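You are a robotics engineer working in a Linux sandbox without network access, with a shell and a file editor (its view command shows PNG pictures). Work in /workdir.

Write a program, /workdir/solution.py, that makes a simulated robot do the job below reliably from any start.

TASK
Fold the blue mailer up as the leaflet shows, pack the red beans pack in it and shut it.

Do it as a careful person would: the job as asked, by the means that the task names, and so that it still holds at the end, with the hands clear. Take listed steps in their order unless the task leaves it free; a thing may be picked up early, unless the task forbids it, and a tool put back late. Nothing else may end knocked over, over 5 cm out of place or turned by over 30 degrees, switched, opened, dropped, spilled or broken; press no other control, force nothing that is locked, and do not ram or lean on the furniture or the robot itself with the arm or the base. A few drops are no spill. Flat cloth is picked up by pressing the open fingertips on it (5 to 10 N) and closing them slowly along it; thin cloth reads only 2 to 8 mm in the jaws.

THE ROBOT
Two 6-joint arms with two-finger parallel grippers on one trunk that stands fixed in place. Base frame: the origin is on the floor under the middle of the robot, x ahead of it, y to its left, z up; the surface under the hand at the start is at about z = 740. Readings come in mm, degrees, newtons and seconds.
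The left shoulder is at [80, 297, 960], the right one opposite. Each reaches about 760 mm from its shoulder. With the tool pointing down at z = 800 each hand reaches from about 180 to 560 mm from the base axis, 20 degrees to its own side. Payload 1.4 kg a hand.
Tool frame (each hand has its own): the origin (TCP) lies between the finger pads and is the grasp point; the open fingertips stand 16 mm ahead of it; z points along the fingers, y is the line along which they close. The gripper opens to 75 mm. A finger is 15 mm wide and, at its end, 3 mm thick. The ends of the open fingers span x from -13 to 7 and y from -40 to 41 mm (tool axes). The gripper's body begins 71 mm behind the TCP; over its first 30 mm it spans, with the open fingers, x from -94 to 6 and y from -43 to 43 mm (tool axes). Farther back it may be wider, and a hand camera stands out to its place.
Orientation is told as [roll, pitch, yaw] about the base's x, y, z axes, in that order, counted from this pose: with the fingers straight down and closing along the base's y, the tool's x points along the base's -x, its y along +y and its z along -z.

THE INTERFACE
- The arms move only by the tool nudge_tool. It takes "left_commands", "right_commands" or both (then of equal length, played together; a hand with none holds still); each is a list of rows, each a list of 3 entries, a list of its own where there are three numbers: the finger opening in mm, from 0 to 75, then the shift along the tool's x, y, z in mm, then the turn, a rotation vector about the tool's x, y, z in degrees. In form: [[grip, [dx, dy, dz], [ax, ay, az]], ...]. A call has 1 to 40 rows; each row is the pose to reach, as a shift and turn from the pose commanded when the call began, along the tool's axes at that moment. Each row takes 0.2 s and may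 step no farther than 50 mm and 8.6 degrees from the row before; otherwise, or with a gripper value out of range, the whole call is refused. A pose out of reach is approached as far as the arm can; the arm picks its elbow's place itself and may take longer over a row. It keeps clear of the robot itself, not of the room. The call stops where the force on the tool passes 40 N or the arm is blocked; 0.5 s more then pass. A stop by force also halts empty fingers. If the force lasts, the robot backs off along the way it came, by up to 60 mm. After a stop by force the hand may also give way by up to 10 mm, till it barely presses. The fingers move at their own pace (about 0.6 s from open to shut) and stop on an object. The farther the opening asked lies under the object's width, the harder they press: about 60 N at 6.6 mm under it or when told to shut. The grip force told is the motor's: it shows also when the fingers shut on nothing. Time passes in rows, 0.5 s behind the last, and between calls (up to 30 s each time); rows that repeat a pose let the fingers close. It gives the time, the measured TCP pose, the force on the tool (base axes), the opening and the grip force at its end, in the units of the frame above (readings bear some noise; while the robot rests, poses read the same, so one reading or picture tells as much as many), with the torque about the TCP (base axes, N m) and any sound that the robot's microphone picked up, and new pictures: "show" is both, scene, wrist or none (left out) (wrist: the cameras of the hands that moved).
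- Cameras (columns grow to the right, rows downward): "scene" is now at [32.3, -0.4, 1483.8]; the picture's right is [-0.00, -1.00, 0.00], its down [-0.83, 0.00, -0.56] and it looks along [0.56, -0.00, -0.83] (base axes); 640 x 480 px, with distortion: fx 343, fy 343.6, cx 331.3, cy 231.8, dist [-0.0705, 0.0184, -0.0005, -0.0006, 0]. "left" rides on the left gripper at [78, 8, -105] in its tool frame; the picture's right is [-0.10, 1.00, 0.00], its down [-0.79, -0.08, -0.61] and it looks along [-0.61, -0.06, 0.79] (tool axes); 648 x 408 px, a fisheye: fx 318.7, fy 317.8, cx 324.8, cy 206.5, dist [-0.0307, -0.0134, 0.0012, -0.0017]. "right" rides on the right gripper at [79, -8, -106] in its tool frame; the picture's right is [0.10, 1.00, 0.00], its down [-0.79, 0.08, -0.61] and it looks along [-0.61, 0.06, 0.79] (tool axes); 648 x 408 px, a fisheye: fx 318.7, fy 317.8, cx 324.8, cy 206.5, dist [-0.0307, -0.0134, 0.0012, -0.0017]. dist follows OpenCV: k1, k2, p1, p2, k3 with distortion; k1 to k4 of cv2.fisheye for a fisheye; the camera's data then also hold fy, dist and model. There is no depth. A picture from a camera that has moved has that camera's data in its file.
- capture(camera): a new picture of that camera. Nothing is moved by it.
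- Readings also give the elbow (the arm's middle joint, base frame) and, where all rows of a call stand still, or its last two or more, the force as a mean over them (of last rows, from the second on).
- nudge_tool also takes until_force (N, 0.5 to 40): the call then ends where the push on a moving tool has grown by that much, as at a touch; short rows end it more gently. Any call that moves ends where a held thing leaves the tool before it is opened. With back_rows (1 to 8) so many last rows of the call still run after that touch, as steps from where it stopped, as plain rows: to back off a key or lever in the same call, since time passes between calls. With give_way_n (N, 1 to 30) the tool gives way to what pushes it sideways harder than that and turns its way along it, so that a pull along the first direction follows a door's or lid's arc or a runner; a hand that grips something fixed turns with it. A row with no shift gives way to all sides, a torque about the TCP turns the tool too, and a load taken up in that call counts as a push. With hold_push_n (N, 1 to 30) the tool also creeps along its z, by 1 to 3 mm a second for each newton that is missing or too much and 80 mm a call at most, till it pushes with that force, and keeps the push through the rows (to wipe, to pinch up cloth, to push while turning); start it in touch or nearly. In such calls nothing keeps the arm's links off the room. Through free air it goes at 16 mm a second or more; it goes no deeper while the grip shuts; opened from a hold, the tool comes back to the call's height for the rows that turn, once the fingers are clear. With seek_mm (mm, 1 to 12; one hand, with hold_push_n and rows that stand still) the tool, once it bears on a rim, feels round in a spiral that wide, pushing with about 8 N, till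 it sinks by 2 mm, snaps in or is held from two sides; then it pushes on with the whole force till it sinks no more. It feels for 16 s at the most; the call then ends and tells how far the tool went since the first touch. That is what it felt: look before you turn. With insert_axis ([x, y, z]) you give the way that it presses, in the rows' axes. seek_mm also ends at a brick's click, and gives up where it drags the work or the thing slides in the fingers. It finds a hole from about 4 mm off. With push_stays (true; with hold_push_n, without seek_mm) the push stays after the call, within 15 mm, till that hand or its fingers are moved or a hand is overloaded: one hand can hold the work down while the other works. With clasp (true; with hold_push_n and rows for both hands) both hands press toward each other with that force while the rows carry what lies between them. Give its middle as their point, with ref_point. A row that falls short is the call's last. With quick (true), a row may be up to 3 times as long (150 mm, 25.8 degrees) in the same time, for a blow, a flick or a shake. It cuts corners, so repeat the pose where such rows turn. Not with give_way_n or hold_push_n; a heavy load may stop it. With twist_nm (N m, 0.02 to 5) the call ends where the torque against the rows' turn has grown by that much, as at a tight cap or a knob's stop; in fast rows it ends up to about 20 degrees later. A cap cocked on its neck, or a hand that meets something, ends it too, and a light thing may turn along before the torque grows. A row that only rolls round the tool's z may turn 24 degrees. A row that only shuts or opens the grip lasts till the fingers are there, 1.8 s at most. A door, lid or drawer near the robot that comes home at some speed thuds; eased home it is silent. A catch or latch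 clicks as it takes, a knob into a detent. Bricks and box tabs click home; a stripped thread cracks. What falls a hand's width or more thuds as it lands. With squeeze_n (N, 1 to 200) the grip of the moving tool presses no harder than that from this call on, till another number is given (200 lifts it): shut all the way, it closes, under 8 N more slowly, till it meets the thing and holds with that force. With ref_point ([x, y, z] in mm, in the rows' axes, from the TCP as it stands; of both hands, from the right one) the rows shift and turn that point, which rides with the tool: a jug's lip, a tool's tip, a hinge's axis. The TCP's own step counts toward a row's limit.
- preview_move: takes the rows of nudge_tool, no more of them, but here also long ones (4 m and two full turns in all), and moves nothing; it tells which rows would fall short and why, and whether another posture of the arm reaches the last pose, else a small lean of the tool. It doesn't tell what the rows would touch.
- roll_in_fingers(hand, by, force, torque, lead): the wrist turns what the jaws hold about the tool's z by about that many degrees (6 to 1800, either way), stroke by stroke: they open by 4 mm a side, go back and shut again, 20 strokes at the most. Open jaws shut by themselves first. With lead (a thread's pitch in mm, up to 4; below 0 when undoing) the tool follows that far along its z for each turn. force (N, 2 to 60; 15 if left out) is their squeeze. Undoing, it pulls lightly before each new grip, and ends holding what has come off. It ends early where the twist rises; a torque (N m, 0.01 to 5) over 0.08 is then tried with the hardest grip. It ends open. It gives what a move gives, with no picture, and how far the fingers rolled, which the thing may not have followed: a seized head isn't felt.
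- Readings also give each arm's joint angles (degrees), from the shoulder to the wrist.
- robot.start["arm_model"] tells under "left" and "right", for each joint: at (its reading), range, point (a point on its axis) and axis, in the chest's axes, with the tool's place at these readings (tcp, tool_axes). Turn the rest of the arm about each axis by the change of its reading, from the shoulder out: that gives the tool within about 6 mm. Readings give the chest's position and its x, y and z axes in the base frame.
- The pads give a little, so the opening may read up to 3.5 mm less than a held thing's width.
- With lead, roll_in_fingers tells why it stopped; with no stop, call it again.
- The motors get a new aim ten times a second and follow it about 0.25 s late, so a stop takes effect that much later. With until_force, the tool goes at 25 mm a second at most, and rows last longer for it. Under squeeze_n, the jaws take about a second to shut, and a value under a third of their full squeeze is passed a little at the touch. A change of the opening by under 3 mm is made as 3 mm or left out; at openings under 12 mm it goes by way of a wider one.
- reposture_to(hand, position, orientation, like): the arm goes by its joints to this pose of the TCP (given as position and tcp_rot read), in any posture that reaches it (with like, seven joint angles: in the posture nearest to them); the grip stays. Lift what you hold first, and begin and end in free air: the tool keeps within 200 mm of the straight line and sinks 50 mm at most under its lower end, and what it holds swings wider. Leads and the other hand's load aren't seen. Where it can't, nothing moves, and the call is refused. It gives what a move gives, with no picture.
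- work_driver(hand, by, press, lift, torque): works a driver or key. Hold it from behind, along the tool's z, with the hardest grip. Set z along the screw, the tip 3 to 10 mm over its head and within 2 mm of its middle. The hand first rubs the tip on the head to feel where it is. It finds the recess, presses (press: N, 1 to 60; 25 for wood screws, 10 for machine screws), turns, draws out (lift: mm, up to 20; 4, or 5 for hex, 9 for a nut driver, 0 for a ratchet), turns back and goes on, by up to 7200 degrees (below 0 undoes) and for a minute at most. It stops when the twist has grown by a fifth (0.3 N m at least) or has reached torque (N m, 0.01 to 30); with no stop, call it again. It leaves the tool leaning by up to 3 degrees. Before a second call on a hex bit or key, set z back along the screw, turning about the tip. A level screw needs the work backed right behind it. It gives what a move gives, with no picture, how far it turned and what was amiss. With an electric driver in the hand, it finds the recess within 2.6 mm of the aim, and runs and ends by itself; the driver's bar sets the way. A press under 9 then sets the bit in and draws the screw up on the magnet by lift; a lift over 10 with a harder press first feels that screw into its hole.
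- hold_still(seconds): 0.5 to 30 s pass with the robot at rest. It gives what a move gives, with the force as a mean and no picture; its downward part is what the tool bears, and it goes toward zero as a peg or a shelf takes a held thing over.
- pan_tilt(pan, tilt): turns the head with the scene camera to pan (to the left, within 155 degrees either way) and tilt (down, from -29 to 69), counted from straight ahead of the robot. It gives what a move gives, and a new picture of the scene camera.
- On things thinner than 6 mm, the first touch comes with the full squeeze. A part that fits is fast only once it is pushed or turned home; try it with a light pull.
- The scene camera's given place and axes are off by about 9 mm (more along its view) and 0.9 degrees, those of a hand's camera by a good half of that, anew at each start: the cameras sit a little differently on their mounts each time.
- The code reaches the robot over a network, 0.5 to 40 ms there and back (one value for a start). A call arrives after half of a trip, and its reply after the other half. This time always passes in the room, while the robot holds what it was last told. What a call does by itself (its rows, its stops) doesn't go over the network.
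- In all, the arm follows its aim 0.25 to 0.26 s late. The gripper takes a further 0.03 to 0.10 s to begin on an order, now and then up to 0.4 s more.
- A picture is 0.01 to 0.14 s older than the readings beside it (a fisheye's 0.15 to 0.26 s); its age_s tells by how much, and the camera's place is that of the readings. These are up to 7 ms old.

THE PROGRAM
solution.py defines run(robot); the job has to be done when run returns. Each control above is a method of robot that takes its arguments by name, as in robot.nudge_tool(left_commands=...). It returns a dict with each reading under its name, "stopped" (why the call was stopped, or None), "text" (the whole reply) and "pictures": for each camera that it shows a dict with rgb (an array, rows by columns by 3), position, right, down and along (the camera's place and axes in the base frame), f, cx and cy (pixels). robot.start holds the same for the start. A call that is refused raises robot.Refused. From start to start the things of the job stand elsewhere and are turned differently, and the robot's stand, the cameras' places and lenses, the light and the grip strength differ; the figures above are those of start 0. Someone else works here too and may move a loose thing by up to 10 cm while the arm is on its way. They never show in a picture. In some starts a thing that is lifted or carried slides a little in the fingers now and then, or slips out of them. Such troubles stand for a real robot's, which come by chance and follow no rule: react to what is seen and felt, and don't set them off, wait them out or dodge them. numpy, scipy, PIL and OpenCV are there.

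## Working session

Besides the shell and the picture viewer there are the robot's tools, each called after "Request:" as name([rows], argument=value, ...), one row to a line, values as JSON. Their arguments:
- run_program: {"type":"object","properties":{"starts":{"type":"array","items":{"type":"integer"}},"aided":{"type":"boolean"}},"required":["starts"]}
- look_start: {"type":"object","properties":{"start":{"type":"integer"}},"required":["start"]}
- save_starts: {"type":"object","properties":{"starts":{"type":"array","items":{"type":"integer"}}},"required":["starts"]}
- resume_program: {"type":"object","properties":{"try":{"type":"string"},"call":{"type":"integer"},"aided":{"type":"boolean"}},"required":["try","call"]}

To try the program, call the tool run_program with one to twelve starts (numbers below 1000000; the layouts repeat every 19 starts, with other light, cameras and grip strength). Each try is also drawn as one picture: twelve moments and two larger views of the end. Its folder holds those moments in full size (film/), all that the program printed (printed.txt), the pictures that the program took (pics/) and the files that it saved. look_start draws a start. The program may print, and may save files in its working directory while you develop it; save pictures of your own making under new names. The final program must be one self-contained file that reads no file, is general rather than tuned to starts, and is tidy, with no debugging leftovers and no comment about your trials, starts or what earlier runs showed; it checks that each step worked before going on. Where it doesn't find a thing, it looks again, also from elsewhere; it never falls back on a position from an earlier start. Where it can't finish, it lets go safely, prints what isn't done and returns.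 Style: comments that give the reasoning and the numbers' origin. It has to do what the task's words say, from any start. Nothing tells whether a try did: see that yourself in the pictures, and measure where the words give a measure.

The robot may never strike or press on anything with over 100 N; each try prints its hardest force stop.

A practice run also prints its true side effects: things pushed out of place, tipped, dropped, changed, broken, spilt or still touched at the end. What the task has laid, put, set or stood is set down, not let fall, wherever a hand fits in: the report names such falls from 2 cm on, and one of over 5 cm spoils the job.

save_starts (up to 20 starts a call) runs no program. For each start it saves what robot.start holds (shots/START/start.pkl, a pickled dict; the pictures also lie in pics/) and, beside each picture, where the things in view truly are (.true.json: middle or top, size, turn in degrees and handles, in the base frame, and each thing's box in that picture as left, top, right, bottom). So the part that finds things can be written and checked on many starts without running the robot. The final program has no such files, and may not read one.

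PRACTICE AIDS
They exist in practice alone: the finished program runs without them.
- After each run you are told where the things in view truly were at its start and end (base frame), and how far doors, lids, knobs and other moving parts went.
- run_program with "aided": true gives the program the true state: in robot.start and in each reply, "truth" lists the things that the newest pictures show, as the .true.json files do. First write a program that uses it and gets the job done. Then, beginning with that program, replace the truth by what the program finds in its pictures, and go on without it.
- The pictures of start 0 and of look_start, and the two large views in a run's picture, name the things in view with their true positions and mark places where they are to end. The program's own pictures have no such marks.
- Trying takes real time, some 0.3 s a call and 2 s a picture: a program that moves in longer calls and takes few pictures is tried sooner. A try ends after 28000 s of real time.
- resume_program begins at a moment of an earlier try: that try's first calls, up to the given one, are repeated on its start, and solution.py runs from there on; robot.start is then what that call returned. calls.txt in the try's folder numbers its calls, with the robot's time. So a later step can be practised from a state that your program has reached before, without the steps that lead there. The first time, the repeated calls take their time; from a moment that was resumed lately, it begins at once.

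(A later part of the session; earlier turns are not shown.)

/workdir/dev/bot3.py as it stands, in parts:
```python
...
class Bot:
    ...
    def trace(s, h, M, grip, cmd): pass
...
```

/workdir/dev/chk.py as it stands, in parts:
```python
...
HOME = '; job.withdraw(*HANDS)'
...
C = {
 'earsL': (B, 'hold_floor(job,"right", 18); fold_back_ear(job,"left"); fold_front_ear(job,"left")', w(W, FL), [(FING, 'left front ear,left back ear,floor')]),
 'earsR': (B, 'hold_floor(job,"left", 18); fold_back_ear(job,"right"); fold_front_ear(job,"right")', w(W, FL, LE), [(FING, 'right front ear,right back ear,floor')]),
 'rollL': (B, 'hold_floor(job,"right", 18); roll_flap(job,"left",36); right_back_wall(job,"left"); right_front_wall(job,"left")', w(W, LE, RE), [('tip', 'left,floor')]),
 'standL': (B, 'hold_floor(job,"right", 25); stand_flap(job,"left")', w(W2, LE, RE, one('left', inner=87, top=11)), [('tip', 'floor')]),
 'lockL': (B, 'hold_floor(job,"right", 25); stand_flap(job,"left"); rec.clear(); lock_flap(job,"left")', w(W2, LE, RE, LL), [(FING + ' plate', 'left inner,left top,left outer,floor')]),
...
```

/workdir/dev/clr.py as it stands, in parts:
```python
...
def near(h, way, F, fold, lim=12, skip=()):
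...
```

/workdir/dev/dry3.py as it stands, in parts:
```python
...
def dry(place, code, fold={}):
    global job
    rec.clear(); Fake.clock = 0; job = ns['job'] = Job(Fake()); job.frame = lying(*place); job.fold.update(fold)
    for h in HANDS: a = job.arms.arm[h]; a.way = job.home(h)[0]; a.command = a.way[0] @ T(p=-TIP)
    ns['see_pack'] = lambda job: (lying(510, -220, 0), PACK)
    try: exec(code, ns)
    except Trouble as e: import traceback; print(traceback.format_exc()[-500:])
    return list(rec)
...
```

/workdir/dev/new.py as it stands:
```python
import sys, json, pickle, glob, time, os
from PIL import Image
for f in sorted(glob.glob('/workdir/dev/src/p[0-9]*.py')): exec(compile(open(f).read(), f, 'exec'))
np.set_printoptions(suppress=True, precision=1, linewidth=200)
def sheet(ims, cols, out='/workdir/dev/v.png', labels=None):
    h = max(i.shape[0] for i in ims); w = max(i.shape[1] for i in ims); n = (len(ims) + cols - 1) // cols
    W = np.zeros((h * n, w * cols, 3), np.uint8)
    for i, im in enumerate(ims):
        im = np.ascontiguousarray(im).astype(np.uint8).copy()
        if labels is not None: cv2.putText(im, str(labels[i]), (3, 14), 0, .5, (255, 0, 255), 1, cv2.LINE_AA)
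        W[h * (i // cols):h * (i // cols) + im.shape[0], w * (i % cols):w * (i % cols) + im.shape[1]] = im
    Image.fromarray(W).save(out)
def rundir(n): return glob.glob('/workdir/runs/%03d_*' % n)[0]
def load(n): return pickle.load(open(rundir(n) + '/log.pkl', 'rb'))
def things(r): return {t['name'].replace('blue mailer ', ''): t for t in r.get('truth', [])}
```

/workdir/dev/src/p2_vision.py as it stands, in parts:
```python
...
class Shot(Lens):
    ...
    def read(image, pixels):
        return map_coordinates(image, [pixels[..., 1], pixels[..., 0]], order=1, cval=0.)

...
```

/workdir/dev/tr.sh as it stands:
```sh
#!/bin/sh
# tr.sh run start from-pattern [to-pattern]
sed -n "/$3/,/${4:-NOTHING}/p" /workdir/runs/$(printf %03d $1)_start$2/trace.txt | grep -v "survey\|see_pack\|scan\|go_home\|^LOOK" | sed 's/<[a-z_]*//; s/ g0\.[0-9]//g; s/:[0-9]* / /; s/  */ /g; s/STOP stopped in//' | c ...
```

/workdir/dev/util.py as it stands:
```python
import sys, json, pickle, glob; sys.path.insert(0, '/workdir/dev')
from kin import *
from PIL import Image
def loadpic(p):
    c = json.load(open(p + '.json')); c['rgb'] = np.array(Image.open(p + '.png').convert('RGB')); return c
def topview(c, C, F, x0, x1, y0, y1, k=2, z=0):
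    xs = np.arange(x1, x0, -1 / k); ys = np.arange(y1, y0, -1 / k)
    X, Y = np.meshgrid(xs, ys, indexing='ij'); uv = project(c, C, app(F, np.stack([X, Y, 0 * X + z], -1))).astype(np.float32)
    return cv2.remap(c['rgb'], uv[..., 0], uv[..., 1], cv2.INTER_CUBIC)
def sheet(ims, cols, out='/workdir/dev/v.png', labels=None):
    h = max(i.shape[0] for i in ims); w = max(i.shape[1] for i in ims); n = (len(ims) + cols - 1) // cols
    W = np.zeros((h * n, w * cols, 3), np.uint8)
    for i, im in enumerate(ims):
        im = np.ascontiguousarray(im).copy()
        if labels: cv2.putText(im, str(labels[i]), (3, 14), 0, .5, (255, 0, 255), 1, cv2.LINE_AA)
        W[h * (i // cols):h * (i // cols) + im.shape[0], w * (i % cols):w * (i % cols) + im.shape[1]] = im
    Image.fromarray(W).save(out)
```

View /workdir/dev/v.png

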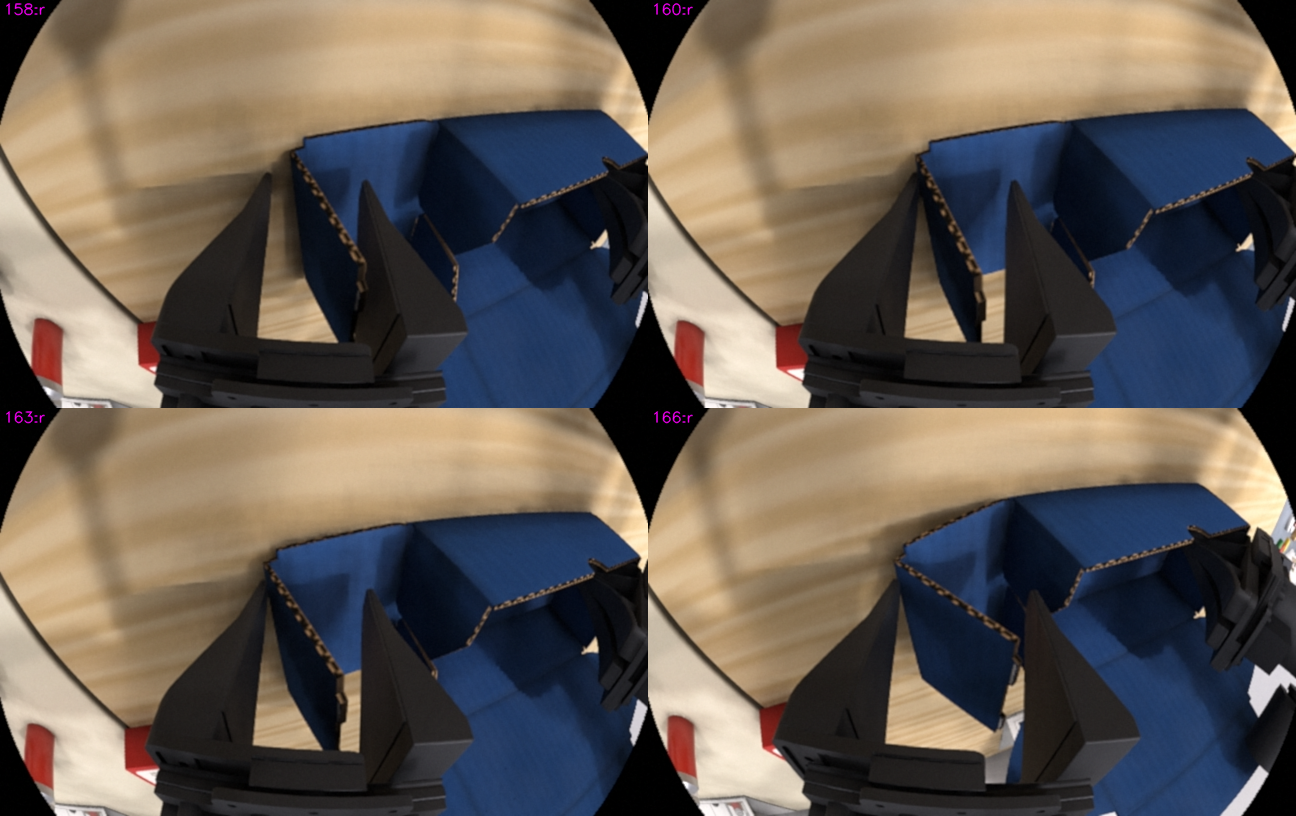

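```bash
cd /workdir/dev; export OMP_NUM_THREADS=1; cat dry3.py; cat clr.py | head -60; grep -h "lock the" -B3 ../runs/083_start203/trace.txt | grep -o "back=[0-9]*\|lid=[-0-9]*" | tail -3; python3 - <<'E'
import pickle,glob
for f in sorted(glob.glob('/workdir/runs/08[013]_start*/log.pkl')):
    L=pickle.load(open(f,'rb')); out=[]; last=None; tr={}
    for d in L:
        for t in d.get('truth',[]):
            if 'now' in t: tr[t['name'].replace('blue mailer ','')]=t['now']
        if d['tag'].startswith('stand_flap') and not (last or '').startswith('stand_flap'): out.append('%s %.0f%+.0f (seen %.0f%+.0f)'%(d['moved'][0][0],tr['back wall'],tr['lid'],d['state']['job']['fold']['back'],d['state']['job']['fold']['lid']))
        last=d['tag']
    print(f.split('/')[-2],out)
E
```

```text
# dry run with card clearance.  import: exec(open('dry3.py').read()); rec = dry((x,y,yaw), code, fold)
exec(open('/workdir/dev/clr.py').read())
from caps import iksep, fr as capfr, alld, LINK, CAPS
class Fake:
    clock = 0; Refused = KeyError
    start = pickle.load(open('/workdir/shots/18/start.pkl', 'rb'))
def _call(self, name, **kw):
    Fake.clock += .5 + kw.get('seconds', 0) + .2 * len(kw.get('left_commands', kw.get('right_commands', []))); self.clicks += 1
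    self.reading = {**self.reading, 'text': '', 'stopped': None, 'pictures': {}}; return self.reading
Arms.call = _call; Arms.lag = lambda s, h: np.zeros(3); Arms.opening = lambda s, h: 2.3 if s.way(h)[1] == 0 else s.way(h)[1]; Arms.tips = lambda s, h: s.way(h)[0]
rec = []; _step = Arm.step_to
def _rstep(self, way):
    c = _step(self, way); self.now = (c, way[1]); f = sys._getframe(1)
    while f.f_code.co_name in ('move', '<listcomp>', '<dictcomp>', 'jaws', 'pinch', 'settle'): f = f.f_back
    o = job.arms.arm[OTHER[self.hand]]; rec.append(('%s:%d' % (f.f_code.co_name, f.f_lineno), self.hand, way, c, getattr(o, 'now', (o.command, 75)), self.room(way), job.frame)); return c
Arm.step_to = _rstep
def dry(place, code, fold={}):
    global job
    rec.clear(); Fake.clock = 0; job = ns['job'] = Job(Fake()); job.frame = lying(*place); job.fold.update(fold)
    for h in HANDS: a = job.arms.arm[h]; a.way = job.home(h)[0]; a.command = a.way[0] @ T(p=-TIP)
    ns['see_pack'] = lambda job: (lying(510, -220, 0), PACK)
    try: exec(code, ns)
    except Trouble as e: import traceback; print(traceback.format_exc()[-500:])
    return list(rec)
def beam_gap(h, c, g):
    S = np.vstack([geo.surf(p) for p in geo.hand_parts(h, c @ T(p=TIP), g).values()])
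    return min(np.max([S[:, 0] - 150, 787 - S[:, 2], S[:, 2] - 850], 0).min(), np.maximum(np.hypot(S[:, 0] - 60, S[:, 1] - 300 * SIDE[h]) - 58, S[:, 2] - 1010).min())
def both(**kw): return {h + ' ' + k.replace('_', ' '): v for h in HANDS for k, v in kw.items()}
def one(h, **kw): return {h + ' ' + k.replace('_', ' '): v for k, v in kw.items()}
def report(rec, folds, ignore=(), lim=8, everything=False):
    groups = {}
    for r in rec: groups.setdefault((r[0], r[1]), []).append(r)
    for (name, h), rs in groups.items():
        sep = [iksep(r[3], r[2][1], *r[4])[0] if h == 'left' else iksep(*r[4], r[3], r[2][1])[0] for r in rs]
        beam = [beam_gap(h, r[3], r[2][1]) for r in rs]; J = [r[5] for r in rs]
        tab = [min(app(p[0], p[1][2])[:, 2].min() for k, p in geo.hand_parts(h, r[2][0], r[2][1]).items() if k[:3] != 'tip') - 740 for r in rs]
        worst = {}
        for i, r in enumerate(rs):
            for fold in folds:
                for d, k, n in near(h, r[2], r[6], fold, lim):
                    k = k.rstrip('+-')
                    if not any(k in parts.split() and any(p in n for p in panels.split(',')) for parts, panels in ignore) and d < worst.get((k, n), (99,))[0]: worst[k, n] = (d, i)
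        bad = ' '.join('%s%.0f@%d' % (t, min(a), np.argmin(a)) for t, a, l in (('J', J, 5), ('other', sep, 22), ('beam', beam, 22), ('table', tab, 5)) if min(a) < l or everything)
        bad += ''.join(' %s/%s %d@%d' % (*k, *v) for k, v in sorted(worst.items(), key=lambda x: x[1])[:6])
        if bad: print(name, h[0], 'n%d' % len(rs), bad)
# clearance of hand parts to the card, using the tidy source
import geo, numpy as np
ns = {}; exec(open('/workdir/dev/new.py').read(), ns); globals().update({k: v for k, v in ns.items() if not k.startswith('__')})
NAMES = list(PANELS)
PP = {k: geo.panel_points(v[3]) for k, v in PANELS.items()}
def near(h, way, F, fold, lim=12, skip=()):
    parts = geo.hand_parts(h, way[0], way[1]); fr = panel_frames(fold); out = []
    for k, p in parts.items():
        if k.rstrip('+-') in skip: continue
        V = app(p[0], p[1][2]); c = V.mean(0); r = np.linalg.norm(V - c, axis=1).max()
        for n, P in PP.items():
            P = app(F @ fr[n], P); P = P[np.linalg.norm(P - c, axis=1) < r + 25]
            if len(P):
                d = geo.dist(p, P) - MID
                if d < lim: out.append((round(d), k, n))
    return sorted(out)
back=87
080_start11 ['l 88+4 (seen 88+4)', 'r 88+4 (seen 89+3)']
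080_start3 ['l 88+5 (seen 88+5)', 'r 88+3 (seen 89+3)']
080_start7 ['l 86+4 (seen 86+5)', 'r 88+4 (seen 88+5)']
080_start8 ['l 88+1 (seen 88+2)', 'l 84+0 (seen 81+1)', 'l 83-0 (seen 80+1)', 'l 85-0 (seen 80+1)']
081_start19 ['l 88+0 (seen 89+0)', 'l 80-0 (seen 77-0)', 'r 88-0 (seen 88-1)']
081_start20 ['l 88+0 (seen 88+1)', 'r 88+0 (seen 89+1)']
081_start23 ['l 86+5 (seen 87+6)', 'r 88+4 (seen 88+5)']
081_start24 ['l 88-0 (seen 88+0)', 'r 88-0 (seen 89-0)']
081_start25 ['l 87+3 (seen 87+3)', 'r 88+2 (seen 88+2)']
081_start27 ['l 88+1 (seen 88+1)', 'r 88+1 (seen 88+2)']
081_start29 ['l 88+1 (seen 88+1)', 'r 88+1 (seen 89+1)']
081_start32 ['l 87+3 (seen 87+3)', 'r 88+3 (seen 88+4)']
081_start36 ['l 88+0 (seen 88+0)', 'r 88+0 (seen 89-0)']
081_start37 ['l 85+4 (seen 88+4)', 'r 88+2 (seen 88+3)']
083_start203 ['l 86+4 (seen 87+4)', 'r 88+3 (seen 88+3)', 'r 88+3 (seen 88+2)', 'r 88+3 (seen 88+4)']
083_start208 ['l 84+4 (seen 88+5)', 'r 88+2 (seen 88+4)']
083_start210 ['l 86+6 (seen 86+7)', 'r 88+4 (seen 88+6)']
```

```bash
cd /workdir/dev; export OMP_NUM_THREADS=1; cat > chk2.py <<'E'
exec(open('/workdir/dev/chk.py').read().split("ns['rec'] = rec")[0]); ns['rec'] = rec
# clearance of every part to lid/wing/tuck, with the lid leaning in
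for k in sys.argv[1:]:
    pl, code, folds, ig = C[k]; folds=[{**folds[-1], 'back':88, 'lid':6}]; R=dry(pl, code + HOME, dict(back=88, lid=-4, tuck=0)); G={}
    for r in R: G.setdefault((r[0],r[1]),[]).append(r)
    print('--',k)
    for g,rs in G.items():
        worst={}
        for i,r in enumerate(rs):
            for d,p,n in near(r[1],r[2],r[6],folds[0],14):
                if any(x in n for x in('wing','lid','tuck')): worst.setdefault((p.rstrip('+-'),n),{}).setdefault(i,d)
        for w,v in worst.items(): print('  ',g,len(rs),w,' '.join('%d:%d'%x for x in v.items()))
E
python3 chk2.py standR lockR rollR earsR | cut -c1-220; grep -n "def hand_parts" -A22 geo.py
```

```text
-- standR
   ('press_down:52', 'left') 18 ('j5', 'tuck') 7:10 8:4 9:3 10:4 11:4 12:4 13:4 14:4 15:4 16:4 17:4
   ('stand_flap:121', 'right') 16 ('base', 'right wing') 14:-6 15:0
   ('stand_flap:121', 'right') 16 ('fing', 'right wing') 14:6 15:9
   ('stand_flap:121', 'right') 16 ('plate', 'right wing') 14:11 15:7
   ('stand_flap:122', 'right') 16 ('base', 'right wing') 0:4 1:10 2:9 3:3 4:3 5:3 6:3 7:2 8:-2 9:-4 10:-2 11:-1 12:0 13:1 14:3 15:6
   ('stand_flap:122', 'right') 16 ('plate', 'right wing') 0:7 1:10 2:9 3:3 4:3 5:3 6:3 7:2 8:-1 9:0 10:0 11:1 12:4 13:11
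   ('stand_flap:125', 'right') 3 ('base', 'right wing') 0:0 1:-2 2:2
   ('stand_flap:125', 'right') 3 ('plate', 'right wing') 0:7 1:2 2:9
   ('stand_flap:128', 'right') 13 ('base', 'right wing') 0:7 1:12 4:12 5:9 6:9 7:11 8:12 9:9 10:7 11:3 12:-2
   ('stand_flap:128', 'right') 13 ('fing', 'right wing') 5:12 6:13 9:13 10:12 11:9 12:9
   ('stand_flap:128', 'right') 13 ('base', 'lid') 10:8 11:-1 12:-3
   ('stand_flap:128', 'right') 13 ('base', 'tuck') 10:10 11:-7 12:-6
   ('stand_flap:128', 'right') 13 ('fing', 'tuck') 10:11 11:7 12:7
   ('stand_flap:128', 'right') 13 ('fing', 'lid') 10:12 11:7 12:7
   ('stand_flap:128', 'right') 13 ('plate', 'tuck') 11:8 12:-3
   ('stand_flap:128', 'right') 13 ('plate', 'right wing') 11:12 12:7
   ('stand_flap:128', 'right') 13 ('plate', 'lid') 12:6
   ('withdraw:58', 'left') 32 ('j5', 'tuck') 0:4 1:4 2:4 3:4 4:4 5:4 6:4 7:4 8:4 9:4 10:4 11:4 12:4 13:4 14:4 15:4 16:4 17:4 18:4 19:3 20:3 21:3 22:4 23:10
   ('withdraw:58', 'right') 32 ('base', 'tuck') 0:-6 1:-6 2:-6 3:-6 4:-6 5:-6 6:-6 7:1
   ('withdraw:58', 'right') 32 ('base', 'lid') 0:-3 1:-3 2:-3 3:-3 4:-3 5:-3 6:-3
   ('withdraw:58', 'right') 32 ('plate', 'tuck') 0:-3 1:-3 2:-3 3:-3 4:-3 5:-3 6:-3 7:4
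   ('withdraw:58', 'right') 32 ('base', 'right wing') 0:-2 1:-2 2:-2 3:-2 4:-2 5:-2 6:-2
   ('withdraw:58', 'right') 32 ('plate', 'lid') 0:6 1:6 2:6 3:6 4:6 5:6 6:6
   ('withdraw:58', 'right') 32 ('fing', 'lid') 0:7 1:7 2:7 3:7 4:7 5:7 6:7
   ('withdraw:58', 'right') 32 ('fing', 'tuck') 0:7 1:7 2:7 3:7 4:7 5:7 6:7
   ('withdraw:58', 'right') 32 ('plate', 'right wing') 0:7 1:7 2:7 3:7 4:7 5:7 6:7
   ('withdraw:58', 'right') 32 ('fing', 'right wing') 0:9 1:9 2:9 3:9 4:9 5:9 6:9
-- lockR
   ('lock_flap:150', 'right') 6 ('base', 'lid') 0:-6 1:1 2:7 3:13 4:10 5:7
   ('lock_flap:150', 'right') 6 ('base', 'tuck') 0:-6 1:-3 2:1 3:6 4:6 5:5
   ('lock_flap:150', 'right') 6 ('base', 'right wing') 0:-2 1:4 2:7 3:11 4:10 5:8
   ('lock_flap:150', 'right') 6 ('plate', 'tuck') 0:3 1:7 2:10 5:14
   ('lock_flap:150', 'right') 6 ('fing', 'lid') 0:7 1:11 5:10
   ('lock_flap:150', 'right') 6 ('fing', 'right wing') 0:7 1:11 5:10
   ('lock_flap:150', 'right') 6 ('plate', 'right wing') 0:7 1:14
   ('lock_flap:150', 'right') 6 ('plate', 'lid') 0:10
   ('lock_flap:150', 'right') 6 ('fing', 'tuck') 1:11 4:13 5:7
   ('lock_flap:151', 'right') 9 ('base', 'tuck') 0:-1 1:-3 2:-3 3:-3 4:0 5:3 6:7 7:11
   ('lock_flap:151', 'right') 9 ('base', 'lid') 0:4 1:1 2:-2 3:-3 4:-3 5:-2 6:-2 7:-1 8:-1
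   ('lock_flap:151', 'right') 9 ('base', 'right wing') 0:5 1:3 2:1 3:-2 4:-2 5:-2 6:-1 7:-1 8:-1
   ('lock_flap:151', 'right') 9 ('fing', 'tuck') 0:7 1:7
   ('lock_flap:151', 'right') 9 ('plate', 'tuck') 0:8 1:3 2:3 3:3 4:4 5:4 6:7 7:10
   ('lock_flap:151', 'right') 9 ('fing', 'lid') 0:9 1:7 2:7 3:8 4:8 5:9 6:9 7:9 8:10
   ('lock_flap:151', 'right') 9 ('fing', 'right wing') 0:10 1:9 2:8 3:8 4:8 5:9 6:9 7:10 8:10
   ('lock_flap:151', 'right') 9 ('plate', 'lid') 2:13 3:8 4:4 5:4 6:4 7:5 8:5
   ('lock_flap:151', 'right') 9 ('plate', 'right wing') 3:13 4:9 5:5 6:5 7:5 8:5
   ('lock_flap:152', 'right') 1 ('base', 'lid') 0:0
   ('lock_flap:152', 'right') 1 ('base', 'right wing') 0:0
   ('lock_flap:152', 'right') 1 ('plate', 'lid') 0:5
   ('lock_flap:152', 'right') 1 ('plate', 'right wing') 0:5
   ('lock_flap:152', 'right') 1 ('fing', 'lid') 0:11
   ('lock_flap:152', 'right') 1 ('fing', 'right wing') 0:11
   ('withdraw:58', 'left') 31 ('j5', 'tuck') 0:4 1:4 2:4 3:4 4:4 5:4 6:4 7:4 8:3 9:4 10:10
   ('lock_flap:157', 'right') 1 ('base', 'lid') 0:0
   ('lock_flap:157', 'right') 1 ('base', 'right wing') 0:0
   ('lock_flap:157', 'right') 1 ('plate', 'right wing') 0:5
   ('lock_flap:157', 'right') 1 ('plate', 'lid') 0:6
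   ('lock_flap:157', 'right') 1 ('fing', 'lid') 0:10
   ('lock_flap:157', 'right') 1 ('fing', 'right wing') 0:11
   ('lock_flap:158', 'right') 1 ('base', 'right wing') 0:-1
   ('lock_flap:158', 'right') 1 ('base', 'lid') 0:0
   ('lock_flap:158', 'right') 1 ('plate', 'right wing') 0:5
   ('lock_flap:158', 'right') 1 ('plate', 'lid') 0:6
   ('lock_flap:158', 'right') 1 ('fing', 'lid') 0:10
   ('lock_flap:158', 'right') 1 ('fing', 'right wing') 0:11
   ('lock_flap:167', 'right') 2 ('base', 'lid') 0:0 1:0
   ('lock_flap:167', 'right') 2 ('base', 'right wing') 0:0 1:0
   ('lock_flap:167', 'right') 2 ('plate', 'lid') 0:6 1:5
   ('lock_flap:167', 'right') 2 ('plate', 'right wing') 0:6 1:5
   ('lock_flap:167', 'right') 2 ('fing', 'lid') 0:11 1:11
   ('lock_flap:167', 'right') 2 ('fing', 'right wing') 0:11 1:11
   ('lock_flap:168', 'right') 1 ('base', 'lid') 0:0
   ('lock_flap:168', 'right') 1 ('base', 'right wing') 0:0
   ('lock_flap:168', 'right') 1 ('plate', 'lid') 0:5
   ('lock_flap:168', 'right') 1 ('plate', 'right wing') 0:5
   ('lock_flap:168', 'right') 1 ('fing', 'lid') 0:11
   ('lock_flap:168', 'right') 1 ('fing', 'right wing') 0:11
   ('lock_flap:169', 'right') 6 ('base', 'lid') 0:-1 1:-1 2:11
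   ('lock_flap:169', 'right') 6 ('base', 'right wing') 0:-1 1:4
   ('lock_flap:169', 'right') 6 ('plate', 'lid') 0:5 1:10
   ('lock_flap:169', 'right') 6 ('plate', 'right wing') 0:5
   ('lock_flap:169', 'right') 6 ('fing', 'lid') 0:10 1:10
   ('lock_flap:169', 'right') 6 ('fing', 'right wing') 0:10 1:11
   ('lock_flap:169', 'right') 6 ('base', 'tuck') 1:0 2:-1 3:3
   ('lock_flap:169', 'right') 6 ('plate', 'tuck') 1:5 2:4 3:7
   ('lock_flap:169', 'right') 6 ('fing', 'tuck') 2:11
-- rollR
   ('press_down:52', 'left') 17 ('j5', 'tuck') 7:10 8:4 9:3 10:4 11:4 12:4 13:4 14:4 15:4 16:4
   ('roll_flap:94', 'right') 11 ('plate', 'right wing') 8:6 9:3 10:0
   ('roll_flap:94', 'right') 11 ('base', 'right wing') 9:11 10:-3
   ('roll_flap:95', 'right') 8 ('base', 'right wing') 0:-2 1:1 2:3 3:6 4:-2 5:-1 6:-1 7:0
   ('roll_flap:95', 'right') 8 ('plate', 'right wing') 0:0 1:3 2:4 3:4 4:1 5:2 6:2 7:2
   ('roll_flap:96', 'right') 12 ('base', 'right wing') 0:-1 1:-1 2:0 3:1 4:2 5:0 6:-3 7:12
   ('roll_flap:96', 'right') 12 ('plate', 'right wing') 0:2 1:2 2:1 3:1 4:4 5:2 6:0 7:7
   ('withdraw:58', 'left') 28 ('j5', 'tuck') 0:4 1:4 2:4 3:4 4:4 5:4 6:4 7:4 8:4 9:4 10:4 11:4 12:4 13:4 14:4 15:3 16:3 17:3 18:4 19:10
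-- earsR
   ('press_down:52', 'left') 17 ('j5', 'tuck') 7:10 8:4 9:3 10:4 11:4 12:4 13:4 14:4 15:4 16:4
   ('fold_back_ear:43', 'right') 46 ('plate', 'right wing') 19:12 20:11 21:12 22:12 23:12 24:13 43:13 44:9 45:3
   ('fold_back_ear:43', 'right') 46 ('base', 'right wing') 26:10 27:8 28:13 29:12 30:12 31:10 32:11
   ('fold_back_ear:43', 'right') 46 ('fing', 'right wing') 26:13
   ('fold_back_ear:43', 'right') 46 ('plate', 'lid') 44:12 45:4
   ('fold_back_ear:43', 'right') 46 ('j5', 'tuck') 45:9
   ('fold_back_ear:47', 'right') 8 ('plate', 'right wing') 0:10 5:14
   ('fold_back_ear:47', 'right') 8 ('plate', 'lid') 0:12
   ('fold_front_ear:52', 'right') 19 ('j5', 'tuck') 16:8 17:7 18:8
   ('fold_front_ear:55', 'right') 7 ('j5', 'tuck') 0:8
   ('withdraw:58', 'left') 20 ('j5', 'tuck') 0:4 1:4 2:4 3:4 4:4 5:4 6:4 7:4 8:4 9:3 10:4 11:10
20:def hand_parts(h, M, g, arm=True):
21-    """M: fingertip-middle pose (base frame). -> name: (pose, hull)"""
22-    M = M @ T(p=(-.5, 0, -16)); out = {}
23-    for k, V in FING.items():
24-        out[k + '+'] = (M @ T(p=(0, g / 2, 0)), hull(k + '+', V)); out[k + '-'] = (M @ T(p=(0, -g / 2, 0)), hull(k + '-', V * (1, -1, 1)))
25-    for k, V in BODY.items(): out[k] = (M, hull(k, V))
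26-    q = ik(h, M)
27-    if arm and not np.isnan(q[0]):
28-        L = links(h, q)
29-        out['j5'] = (L[3], hull('j5', np.vstack([boxv((-30, 30), (-30, 30), (-30, 105)), boxv((-75, -30), (-22, 22), (40, 100))])))
30-        out['fore'] = (L[2], hull('fore', boxv((-85, -35), (-25, 25), (0, 245))))
31-    return out
32-def dist(part, P):
33-    M, (E, _, _) = part; X = app(inv(M), P); return (X @ E[:, :3].T + E[:, 3]).max(1).min()
34-def surf(part):
35-    M, (_, S, V) = part; w = np.array([(a, b, 4 - a - b) for a in range(5) for b in range(5 - a)]) / 4
36-    return app(M, np.einsum('wk,skd->swd', w, V[S]).reshape(-1, 3))
37-def clear(h, M, g, F, fold, other=None, extra=None):
38-    parts = hand_parts(h, M, g); fr = frames(fold); out = {}
39-    obs = {k: app(F @ fr[k], P) for k, P in PP.items()}
40-    if extra: obs.update(extra)
41-    for k, p in parts.items():
42-        V = app(p[0], p[1][2]); out[k, 'table'] = V[:, 2].min() - 740; c = V.mean(0); r = np.linalg.norm(V - c, axis=1).max()
```

```bash
cd /workdir/dev; for s in 203 210; do W=150 ./tr.sh 83 $s "== raise" "== fold the left" | grep -i "behind\|overbend_back\|settle" | head -12; echo; done;  W=150 ./tr.sh 81 24 "== raise" "== fold the left" | grep -i "behind\|overbend_back\|settle" | head
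```

```text
60 171 behind_lid r(234 56 54) e(-1 1 -6) F(-1 0 -3) | 
66 190 overbend_back r(-17 51 56) e(-1 -4 9) F(1 1 7) | M(327 67 741)1 t0 back=140 lbe=-5 lid=14 rbe=-4 
67 191 settle r(-22 51 51) e(-5 -4 4) F(5 -2 7) | back=142 lbe=-10 lid=18 rbe=-10 
68 202 overbend_back hold | back=146 lbe=-22 lid=16 rbe=-22 
69 208 overbend_back r(-20 216 171) e(0 1 1) F(4 -0 0) | M(327 67 742)1 t0 back=86 lbe=-8 lid=6 
72 214 settle r(-21 51 30) e(-8 6 -0) F(-7 3 8) | front=139 lfe=-6 rfe=-5 
73 215 settle r(-21 51 29) e(-8 6 -1) F(-8 2 9) | front=141 lfe=-8 rfe=-8 
74 216 settle r(-20 51 28) e(-7 6 -2) F(-6 -0 9) | lfe=-10 rfe=-10 
75 217 settle r(-20 52 29) e(-7 7 -1) F(-7 2 9) | 

69 181 behind_lid r(233 55 54) e(-2 0 -7) F(-1 0 -1) | 
75 201 overbend_back r(-21 52 55) e(-4 -3 8) F(-0 1 8) | M(327 49 741)0 t0 back=140 lbe=-5 lid=20 rbe=-4 
76 202 settle r(-24 52 50) e(-7 -3 4) F(-1 -1 8) | back=142 lbe=-10 lid=21 rbe=-9 
77 214 overbend_back hold | back=145 lbe=-19 rbe=-19 
78 219 overbend_back r(-19 216 169) e(1 1 -1) F(3 -1 2) | M(327 49 742)0 t0 back=86 lbe=-7 lid=9 
81 225 settle r(-20 49 30) e(-7 4 -0) F(-7 2 9) | front=139 lfe=-6 rfe=-6 
82 226 settle r(-19 49 29) e(-6 4 -1) F(-6 1 9) | front=141 lfe=-8 rfe=-8 
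83 226 settle r(-19 49 29) e(-6 4 -2) F(-7 0 10) | lfe=-10 rfe=-10 
84 227 settle r(-19 49 28) e(-6 4 -2) F(-7 2 9) | lfe=-12 rfe=-12 

65 181 behind_lid r(234 55 55) e(-2 -0 -5) F(-0 0 -2) | 
71 201 overbend_back r(-14 50 55) e(3 -5 8) F(3 1 8) | M(339 65 741)3 t0 back=140 lbe=-5 lid=11 rbe=-4 ro=0 
72 202 settle r(-17 51 51) e(-0 -4 5) F(3 -1 7) | back=142 lbe=-9 rbe=-9 
73 203 settle r(-20 52 48) e(-3 -3 2) F(3 -1 7) | back=144 lbe=-14 lid=13 rbe=-14 
74 214 overbend_back hold | back=148 lbe=-28 lid=12 rbe=-28 
75 220 overbend_back r(-20 216 169) e(0 1 -1) F(3 0 0) | M(339 65 742)3 t0 back=88 lbe=-12 lid=2 
78 226 settle r(-19 49 30) e(-6 4 0) F(-7 3 7) | lfe=-6 rfe=-7 
79 226 settle r(-18 50 30) e(-5 5 -0) F(-7 2 7) | front=140 lfe=-7 rfe=-8 
80 227 settle r(-18 49 29) e(-5 4 -1) F(-7 3 9) | lfe=-10 rfe=-11 
```

```bash
cd /workdir/runs/082_start203; ls pics | grep png | tail -42 | tr '\n' ' '; sed -n '350,400p' calls.txt | awk '{printf "%s@%s ", $1,$2}'; ls film
```

```text
294_right.png 294_scene.png 338_left.png 338_right.png 338_scene.png 348_left.png 348_right.png 348_scene.png 349_scene.png 351_scene.png 352_right.png 360_left.png 360_right.png 360_scene.png 361_scene.png 371_left.png 371_right.png 371_scene.png 381_left.png 381_right.png 381_scene.png 391_left.png 391_right.png 391_scene.png 429_left.png 429_right.png 429_scene.png 430_left.png 430_right.png 430_scene.png 442_left.png 442_right.png 442_scene.png 477_left.png 477_right.png 477_scene.png 507_left.png 507_right.png 507_scene.png 540_left.png 540_right.png 540_scene.png 350@893.5 351@895.0 352@896.3 353@897.2 354@904.2 355@912.4 356@913.5 357@916.0 358@917.1 359@918.0 360@919.2 361@920.1 362@921.0 363@921.9 364@922.9 365@924.3 366@926.1 367@927.0 368@928.0 369@929.1 370@930.2 371@931.1 372@932.3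 373@933.2 374@934.1 375@936.3 376@940.2 377@941.6 378@942.5 379@943.4 380@944.5 381@945.5 382@946.4 383@948.0 384@948.9 385@950.4 386@951.6 387@952.9 388@954.1 389@955.4 390@956.5 391@959.5 392@964.0 393@966.2 394@967.1 395@970.2 396@973.0 397@974.9 398@975.8 399@976.8 400@977.7 00_0s.png
01_57s.png
02_104s.png
03_213s.png
04_370s.png
05_556s.png
06_613s.png
07_774s.png
08_868s.png
09_985s.png
10_1045s.png
11_1168s.png
```

```bash
cd /workdir/runs/082_start203; python3 - <<'E'
import cv2,numpy as np
rows=[]
for n in (381,391,429,477):
    r=[]
    for c in ('left','scene','right'):
        im=cv2.imread('pics/%d_%s.png'%(n,c))
        im=cv2.resize(im[150:300,240:478],(476,300),interpolation=cv2.INTER_CUBIC) if c=='scene' else cv2.resize(im,(476,300))
        cv2.putText(im,'%d %s'%(n,c),(5,20),0,.6,(255,0,255),2); r.append(im)
    rows.append(np.hstack(r))
cv2.imwrite('/workdir/dev/v.png',np.vstack(rows))
E
```

```text
(no output)
```

View /workdir/dev/v.png

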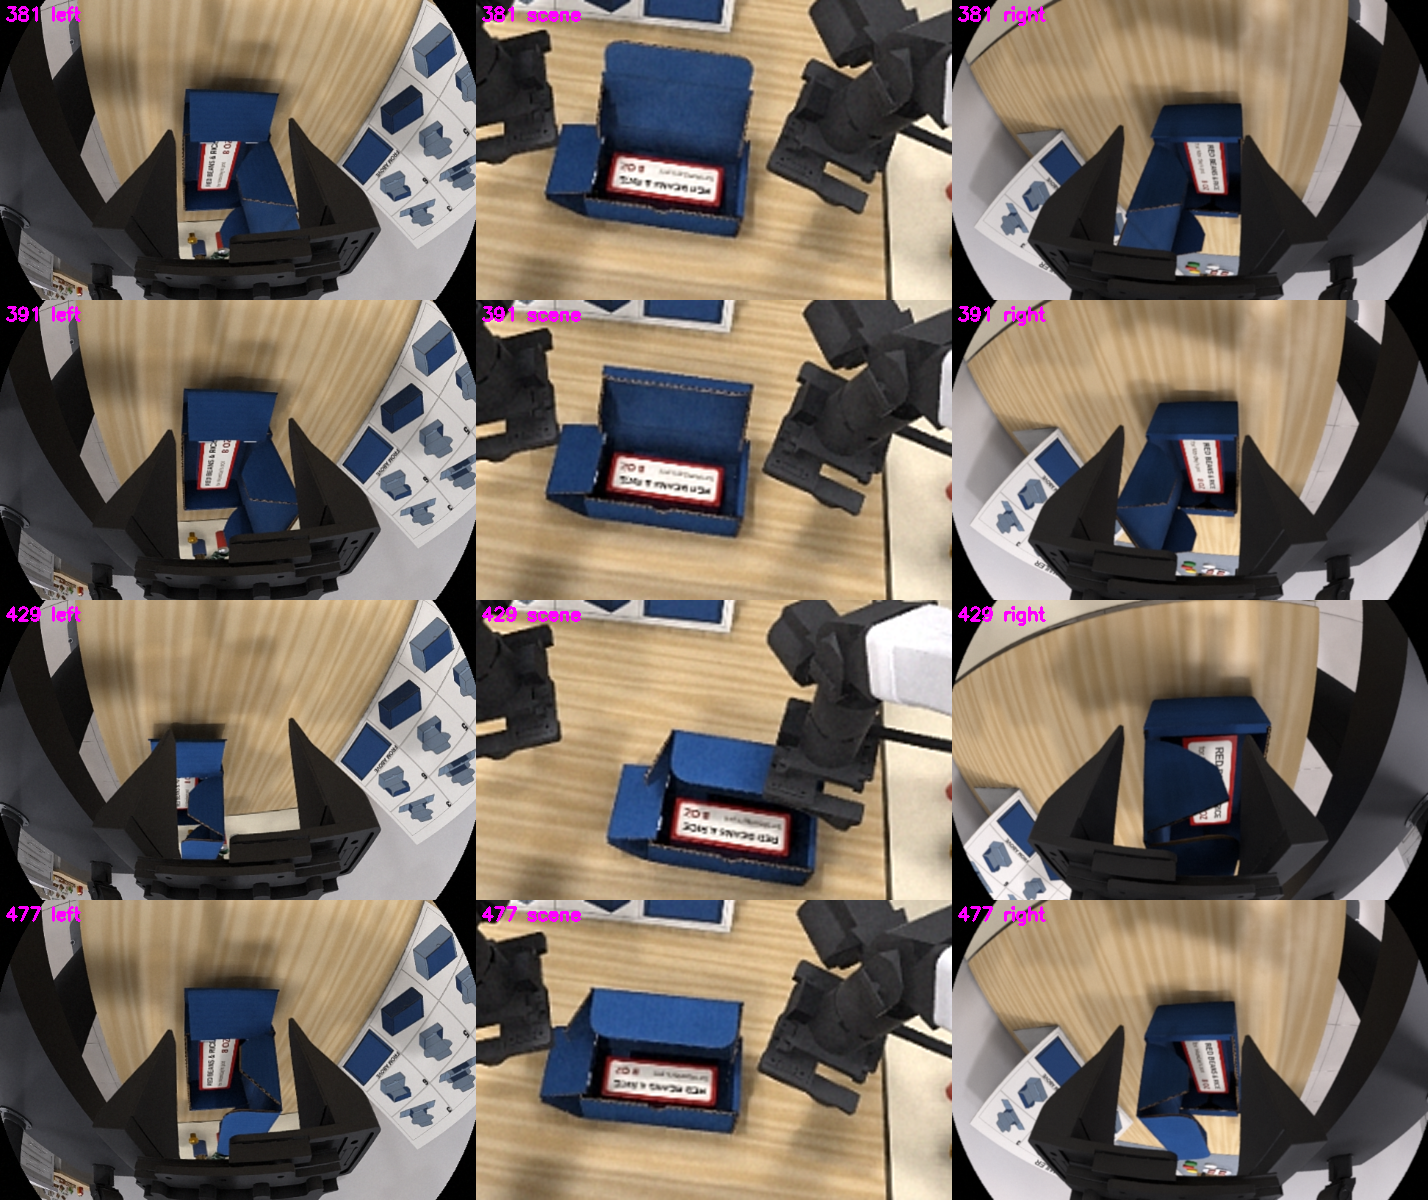

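```bash
cd /workdir/runs/082_start203; ls pics | grep scene.png | tr '\n' ' '; python3 - <<'E'
import cv2,numpy as np,glob
fs=sorted(glob.glob('pics/*_scene.png')); fs=[f for f in fs if 150<int(f[5:8])<362][:12]
ims=[]
for f in fs:
    im=cv2.resize(cv2.imread(f)[140:300,220:480],(390,240),interpolation=cv2.INTER_CUBIC); cv2.putText(im,f[5:8],(5,20),0,.6,(255,0,255),2); ims.append(im)
ims+=[0*ims[0]]*(-len(ims)%3)
cv2.imwrite('/workdir/dev/v.png',np.vstack([np.hstack(ims[i:i+3]) for i in range(0,len(ims),3)]))
E
```

```text
000_scene.png 002_scene.png 012_scene.png 014_scene.png 024_scene.png 033_scene.png 043_scene.png 044_scene.png 051_scene.png 058_scene.png 083_scene.png 101_scene.png 111_scene.png 122_scene.png 133_scene.png 144_scene.png 170_scene.png 178_scene.png 262_scene.png 263_scene.png 264_scene.png 274_scene.png 284_scene.png 294_scene.png 338_scene.png 348_scene.png 349_scene.png 351_scene.png 360_scene.png 361_scene.png 371_scene.png 381_scene.png 391_scene.png 429_scene.png 430_scene.png 442_scene.png 477_scene.png 507_scene.png 540_scene.png 
```

View /workdir/dev/v.png

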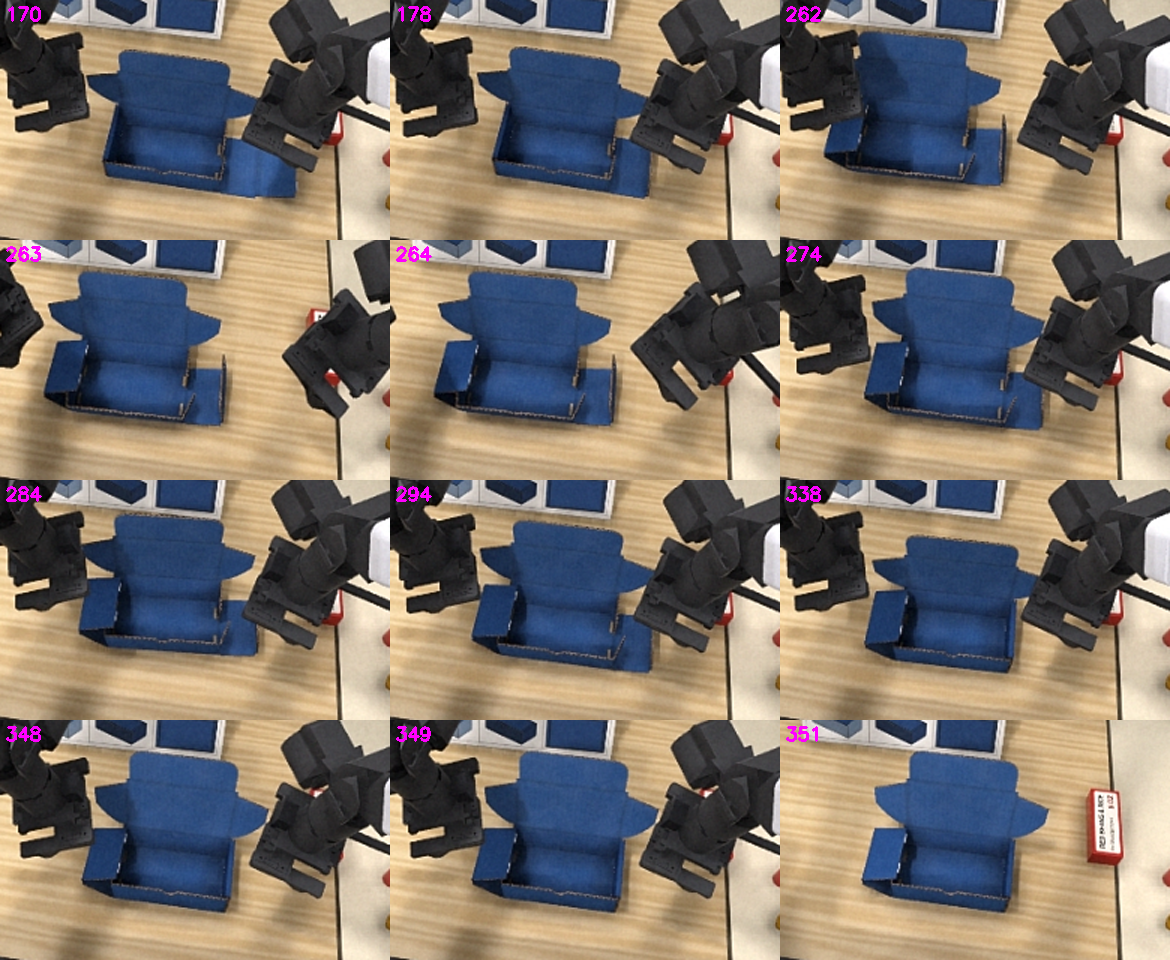

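```bash
cd /workdir/dev; cat > lags.py <<'E'
import re,glob,sys,collections,numpy as np
D=collections.defaultdict(list)
for run in sys.argv[1:]:
  for f in glob.glob('/workdir/runs/%s_start*/trace.txt'%run):
    for l in open(f):
        p=l.split()
        if not p[0].isdigit() or 'STOP' in l or 'short by' in l: continue
        m=re.findall(r'([lr])\([-\d ]+\) e\(([-\d ]+)\)',l)
        if len(m)==1 or (m and p[2].split(':')[0] not in('withdraw','look')):
            for h,e in m: D[re.sub(r':\d+','',p[2])].append((np.linalg.norm([float(x) for x in e.split()]),f.split('/')[-2][:3]+'_'+f.split('/')[-2][9:]+':'+p[0]))
for k,v in D.items():
    v.sort(); a=np.array([x[0] for x in v]); print('%-32s n%4d med %2.0f p95 %2.0f'%(k,len(a),np.median(a),np.percentile(a,95)),' '.join('%.0f(%s)'%x for x in v[-3:] if x[0]>14))
E
OMP_NUM_THREADS=1 python3 lags.py 080 081 083 | cut -c1-130
```

```text
scan<prepare                     n  38 med  2 p95  3 
survey<prepare                   n 380 med  2 p95  3 
scan<survey                      n  76 med  1 p95  3 
see_pack<park_pack               n  78 med  1 p95  3 
take_pack<park_pack              n  50 med  2 p95  4 25(081_27:13)
jaws<take_pack                   n  36 med  4 p95  6 
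park_pack<prepare                n  38 med  4 p95 10 
jaws<park_pack                   n  19 med  5 p95 10 
slide<bring_blank                n 334 med  3 p95 12 18(081_29:24) 18(081_21:24) 19(081_37:24)
scan<bring_blank                 n  68 med  2 p95  4 
curl                             n 185 med  3 p95 13 15(081_24:45) 15(081_32:40) 15(081_19:45)
tilt_floor<raise_walls           n 108 med  3 p95 10 
jaws<pinch                       n 122 med  4 p95 12 15(081_23:67) 15(083_203:55) 15(081_36:60)
jaws<tilt_floor                  n  18 med  4 p95  6 
fold_front<raise_walls           n 126 med  5 p95 14 16(080_3:62) 17(081_27:87) 17(081_23:66)
behind_lid<raise_walls           n  18 med  7 p95  9 
release_front<raise_walls        n  36 med  2 p95  6 
jaws<release_front               n  18 med  3 p95  5 
withdraw<look                    n  18 med  1 p95  3 
hold_flap<raise_walls            n  18 med  7 p95  9 
overbend_back<raise_walls        n  36 med  6 p95 11 
settle<overbend_back             n  34 med  6 p95  9 
overbend_front<raise_walls       n  54 med  2 p95 11 
settle<overbend_front            n  69 med  7 p95 11 
shift                            n  82 med  2 p95  5 
follow<shift                     n  75 med  6 p95  9 
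jaws<shift                       n  26 med  5 p95  8 
press_down<hold_floor            n 127 med 11 p95 18 18(081_23:129) 19(081_34:130) 20(081_37:120)
fold_back_ear<fold_ears          n 110 med  2 p95 50 50(081_37:102) 50(081_23:111) 50(080_3:98)
fold_front_ear<fold_ears         n  72 med  1 p95  4 
right_back_wall<right_walls      n  38 med  2 p95  5 
roll_flap<hook_flap              n 140 med  3 p95  9 27(081_25:151) 34(081_32:146) 34(081_19:197)
right_front_wall<right_walls     n  36 med  2 p95  3 
stand_flap<close_side            n 158 med  3 p95 18 21(081_20:129) 33(083_203:158) 58(083_203:159)
lock_flap<close_side             n 570 med  4 p95 13 21(083_203:162) 23(083_203:161) 34(083_203:160)
withdraw<lock_flap               n  30 med  6 p95 201 201(080_8:165) 201(080_8:210) 201(080_8:143)
jaws<lock_flap                   n 127 med  4 p95  8 14(083_203:165)
open_lid                         n  60 med  2 p95  4 
jaws<open_lid                    n  15 med  2 p95  3 
see_pack<load_pack               n  30 med  2 p95  4 
take_pack<load_pack              n  31 med  2 p95  4 
load_pack                        n  60 med  2 p95  4 
jaws<load_pack                   n  15 med  3 p95  6 
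fold_wing                        n 240 med  2 p95  6 
jaws<fold_wing                   n  30 med  3 p95  5 
press_down<hold_ridge            n  30 med  4 p95  6 
fold_tuck                        n  60 med  2 p95  5 
jaws<fold_tuck                   n  15 med  2 p95  4 
shut_lid                         n  80 med  4 p95  8 
follow<shut_lid                  n  21 med  7 p95 14 15(080_7:242)
withdraw<shut_lid                n   3 med  1 p95  1 
see_pack<take_pack               n  24 med  2 p95  4 
jaws<let_go                      n   4 med  0 p95  2 
let_go<let_go                    n  14 med  6 p95 10 
lower_lid<shut_lid               n  75 med  5 p95 12 15(081_37:237) 15(083_208:243)
follow<lower_lid                 n  88 med  7 p95 13 14(081_29:236) 16(081_20:249)
withdraw<lower_lid               n  12 med  1 p95  2 
```

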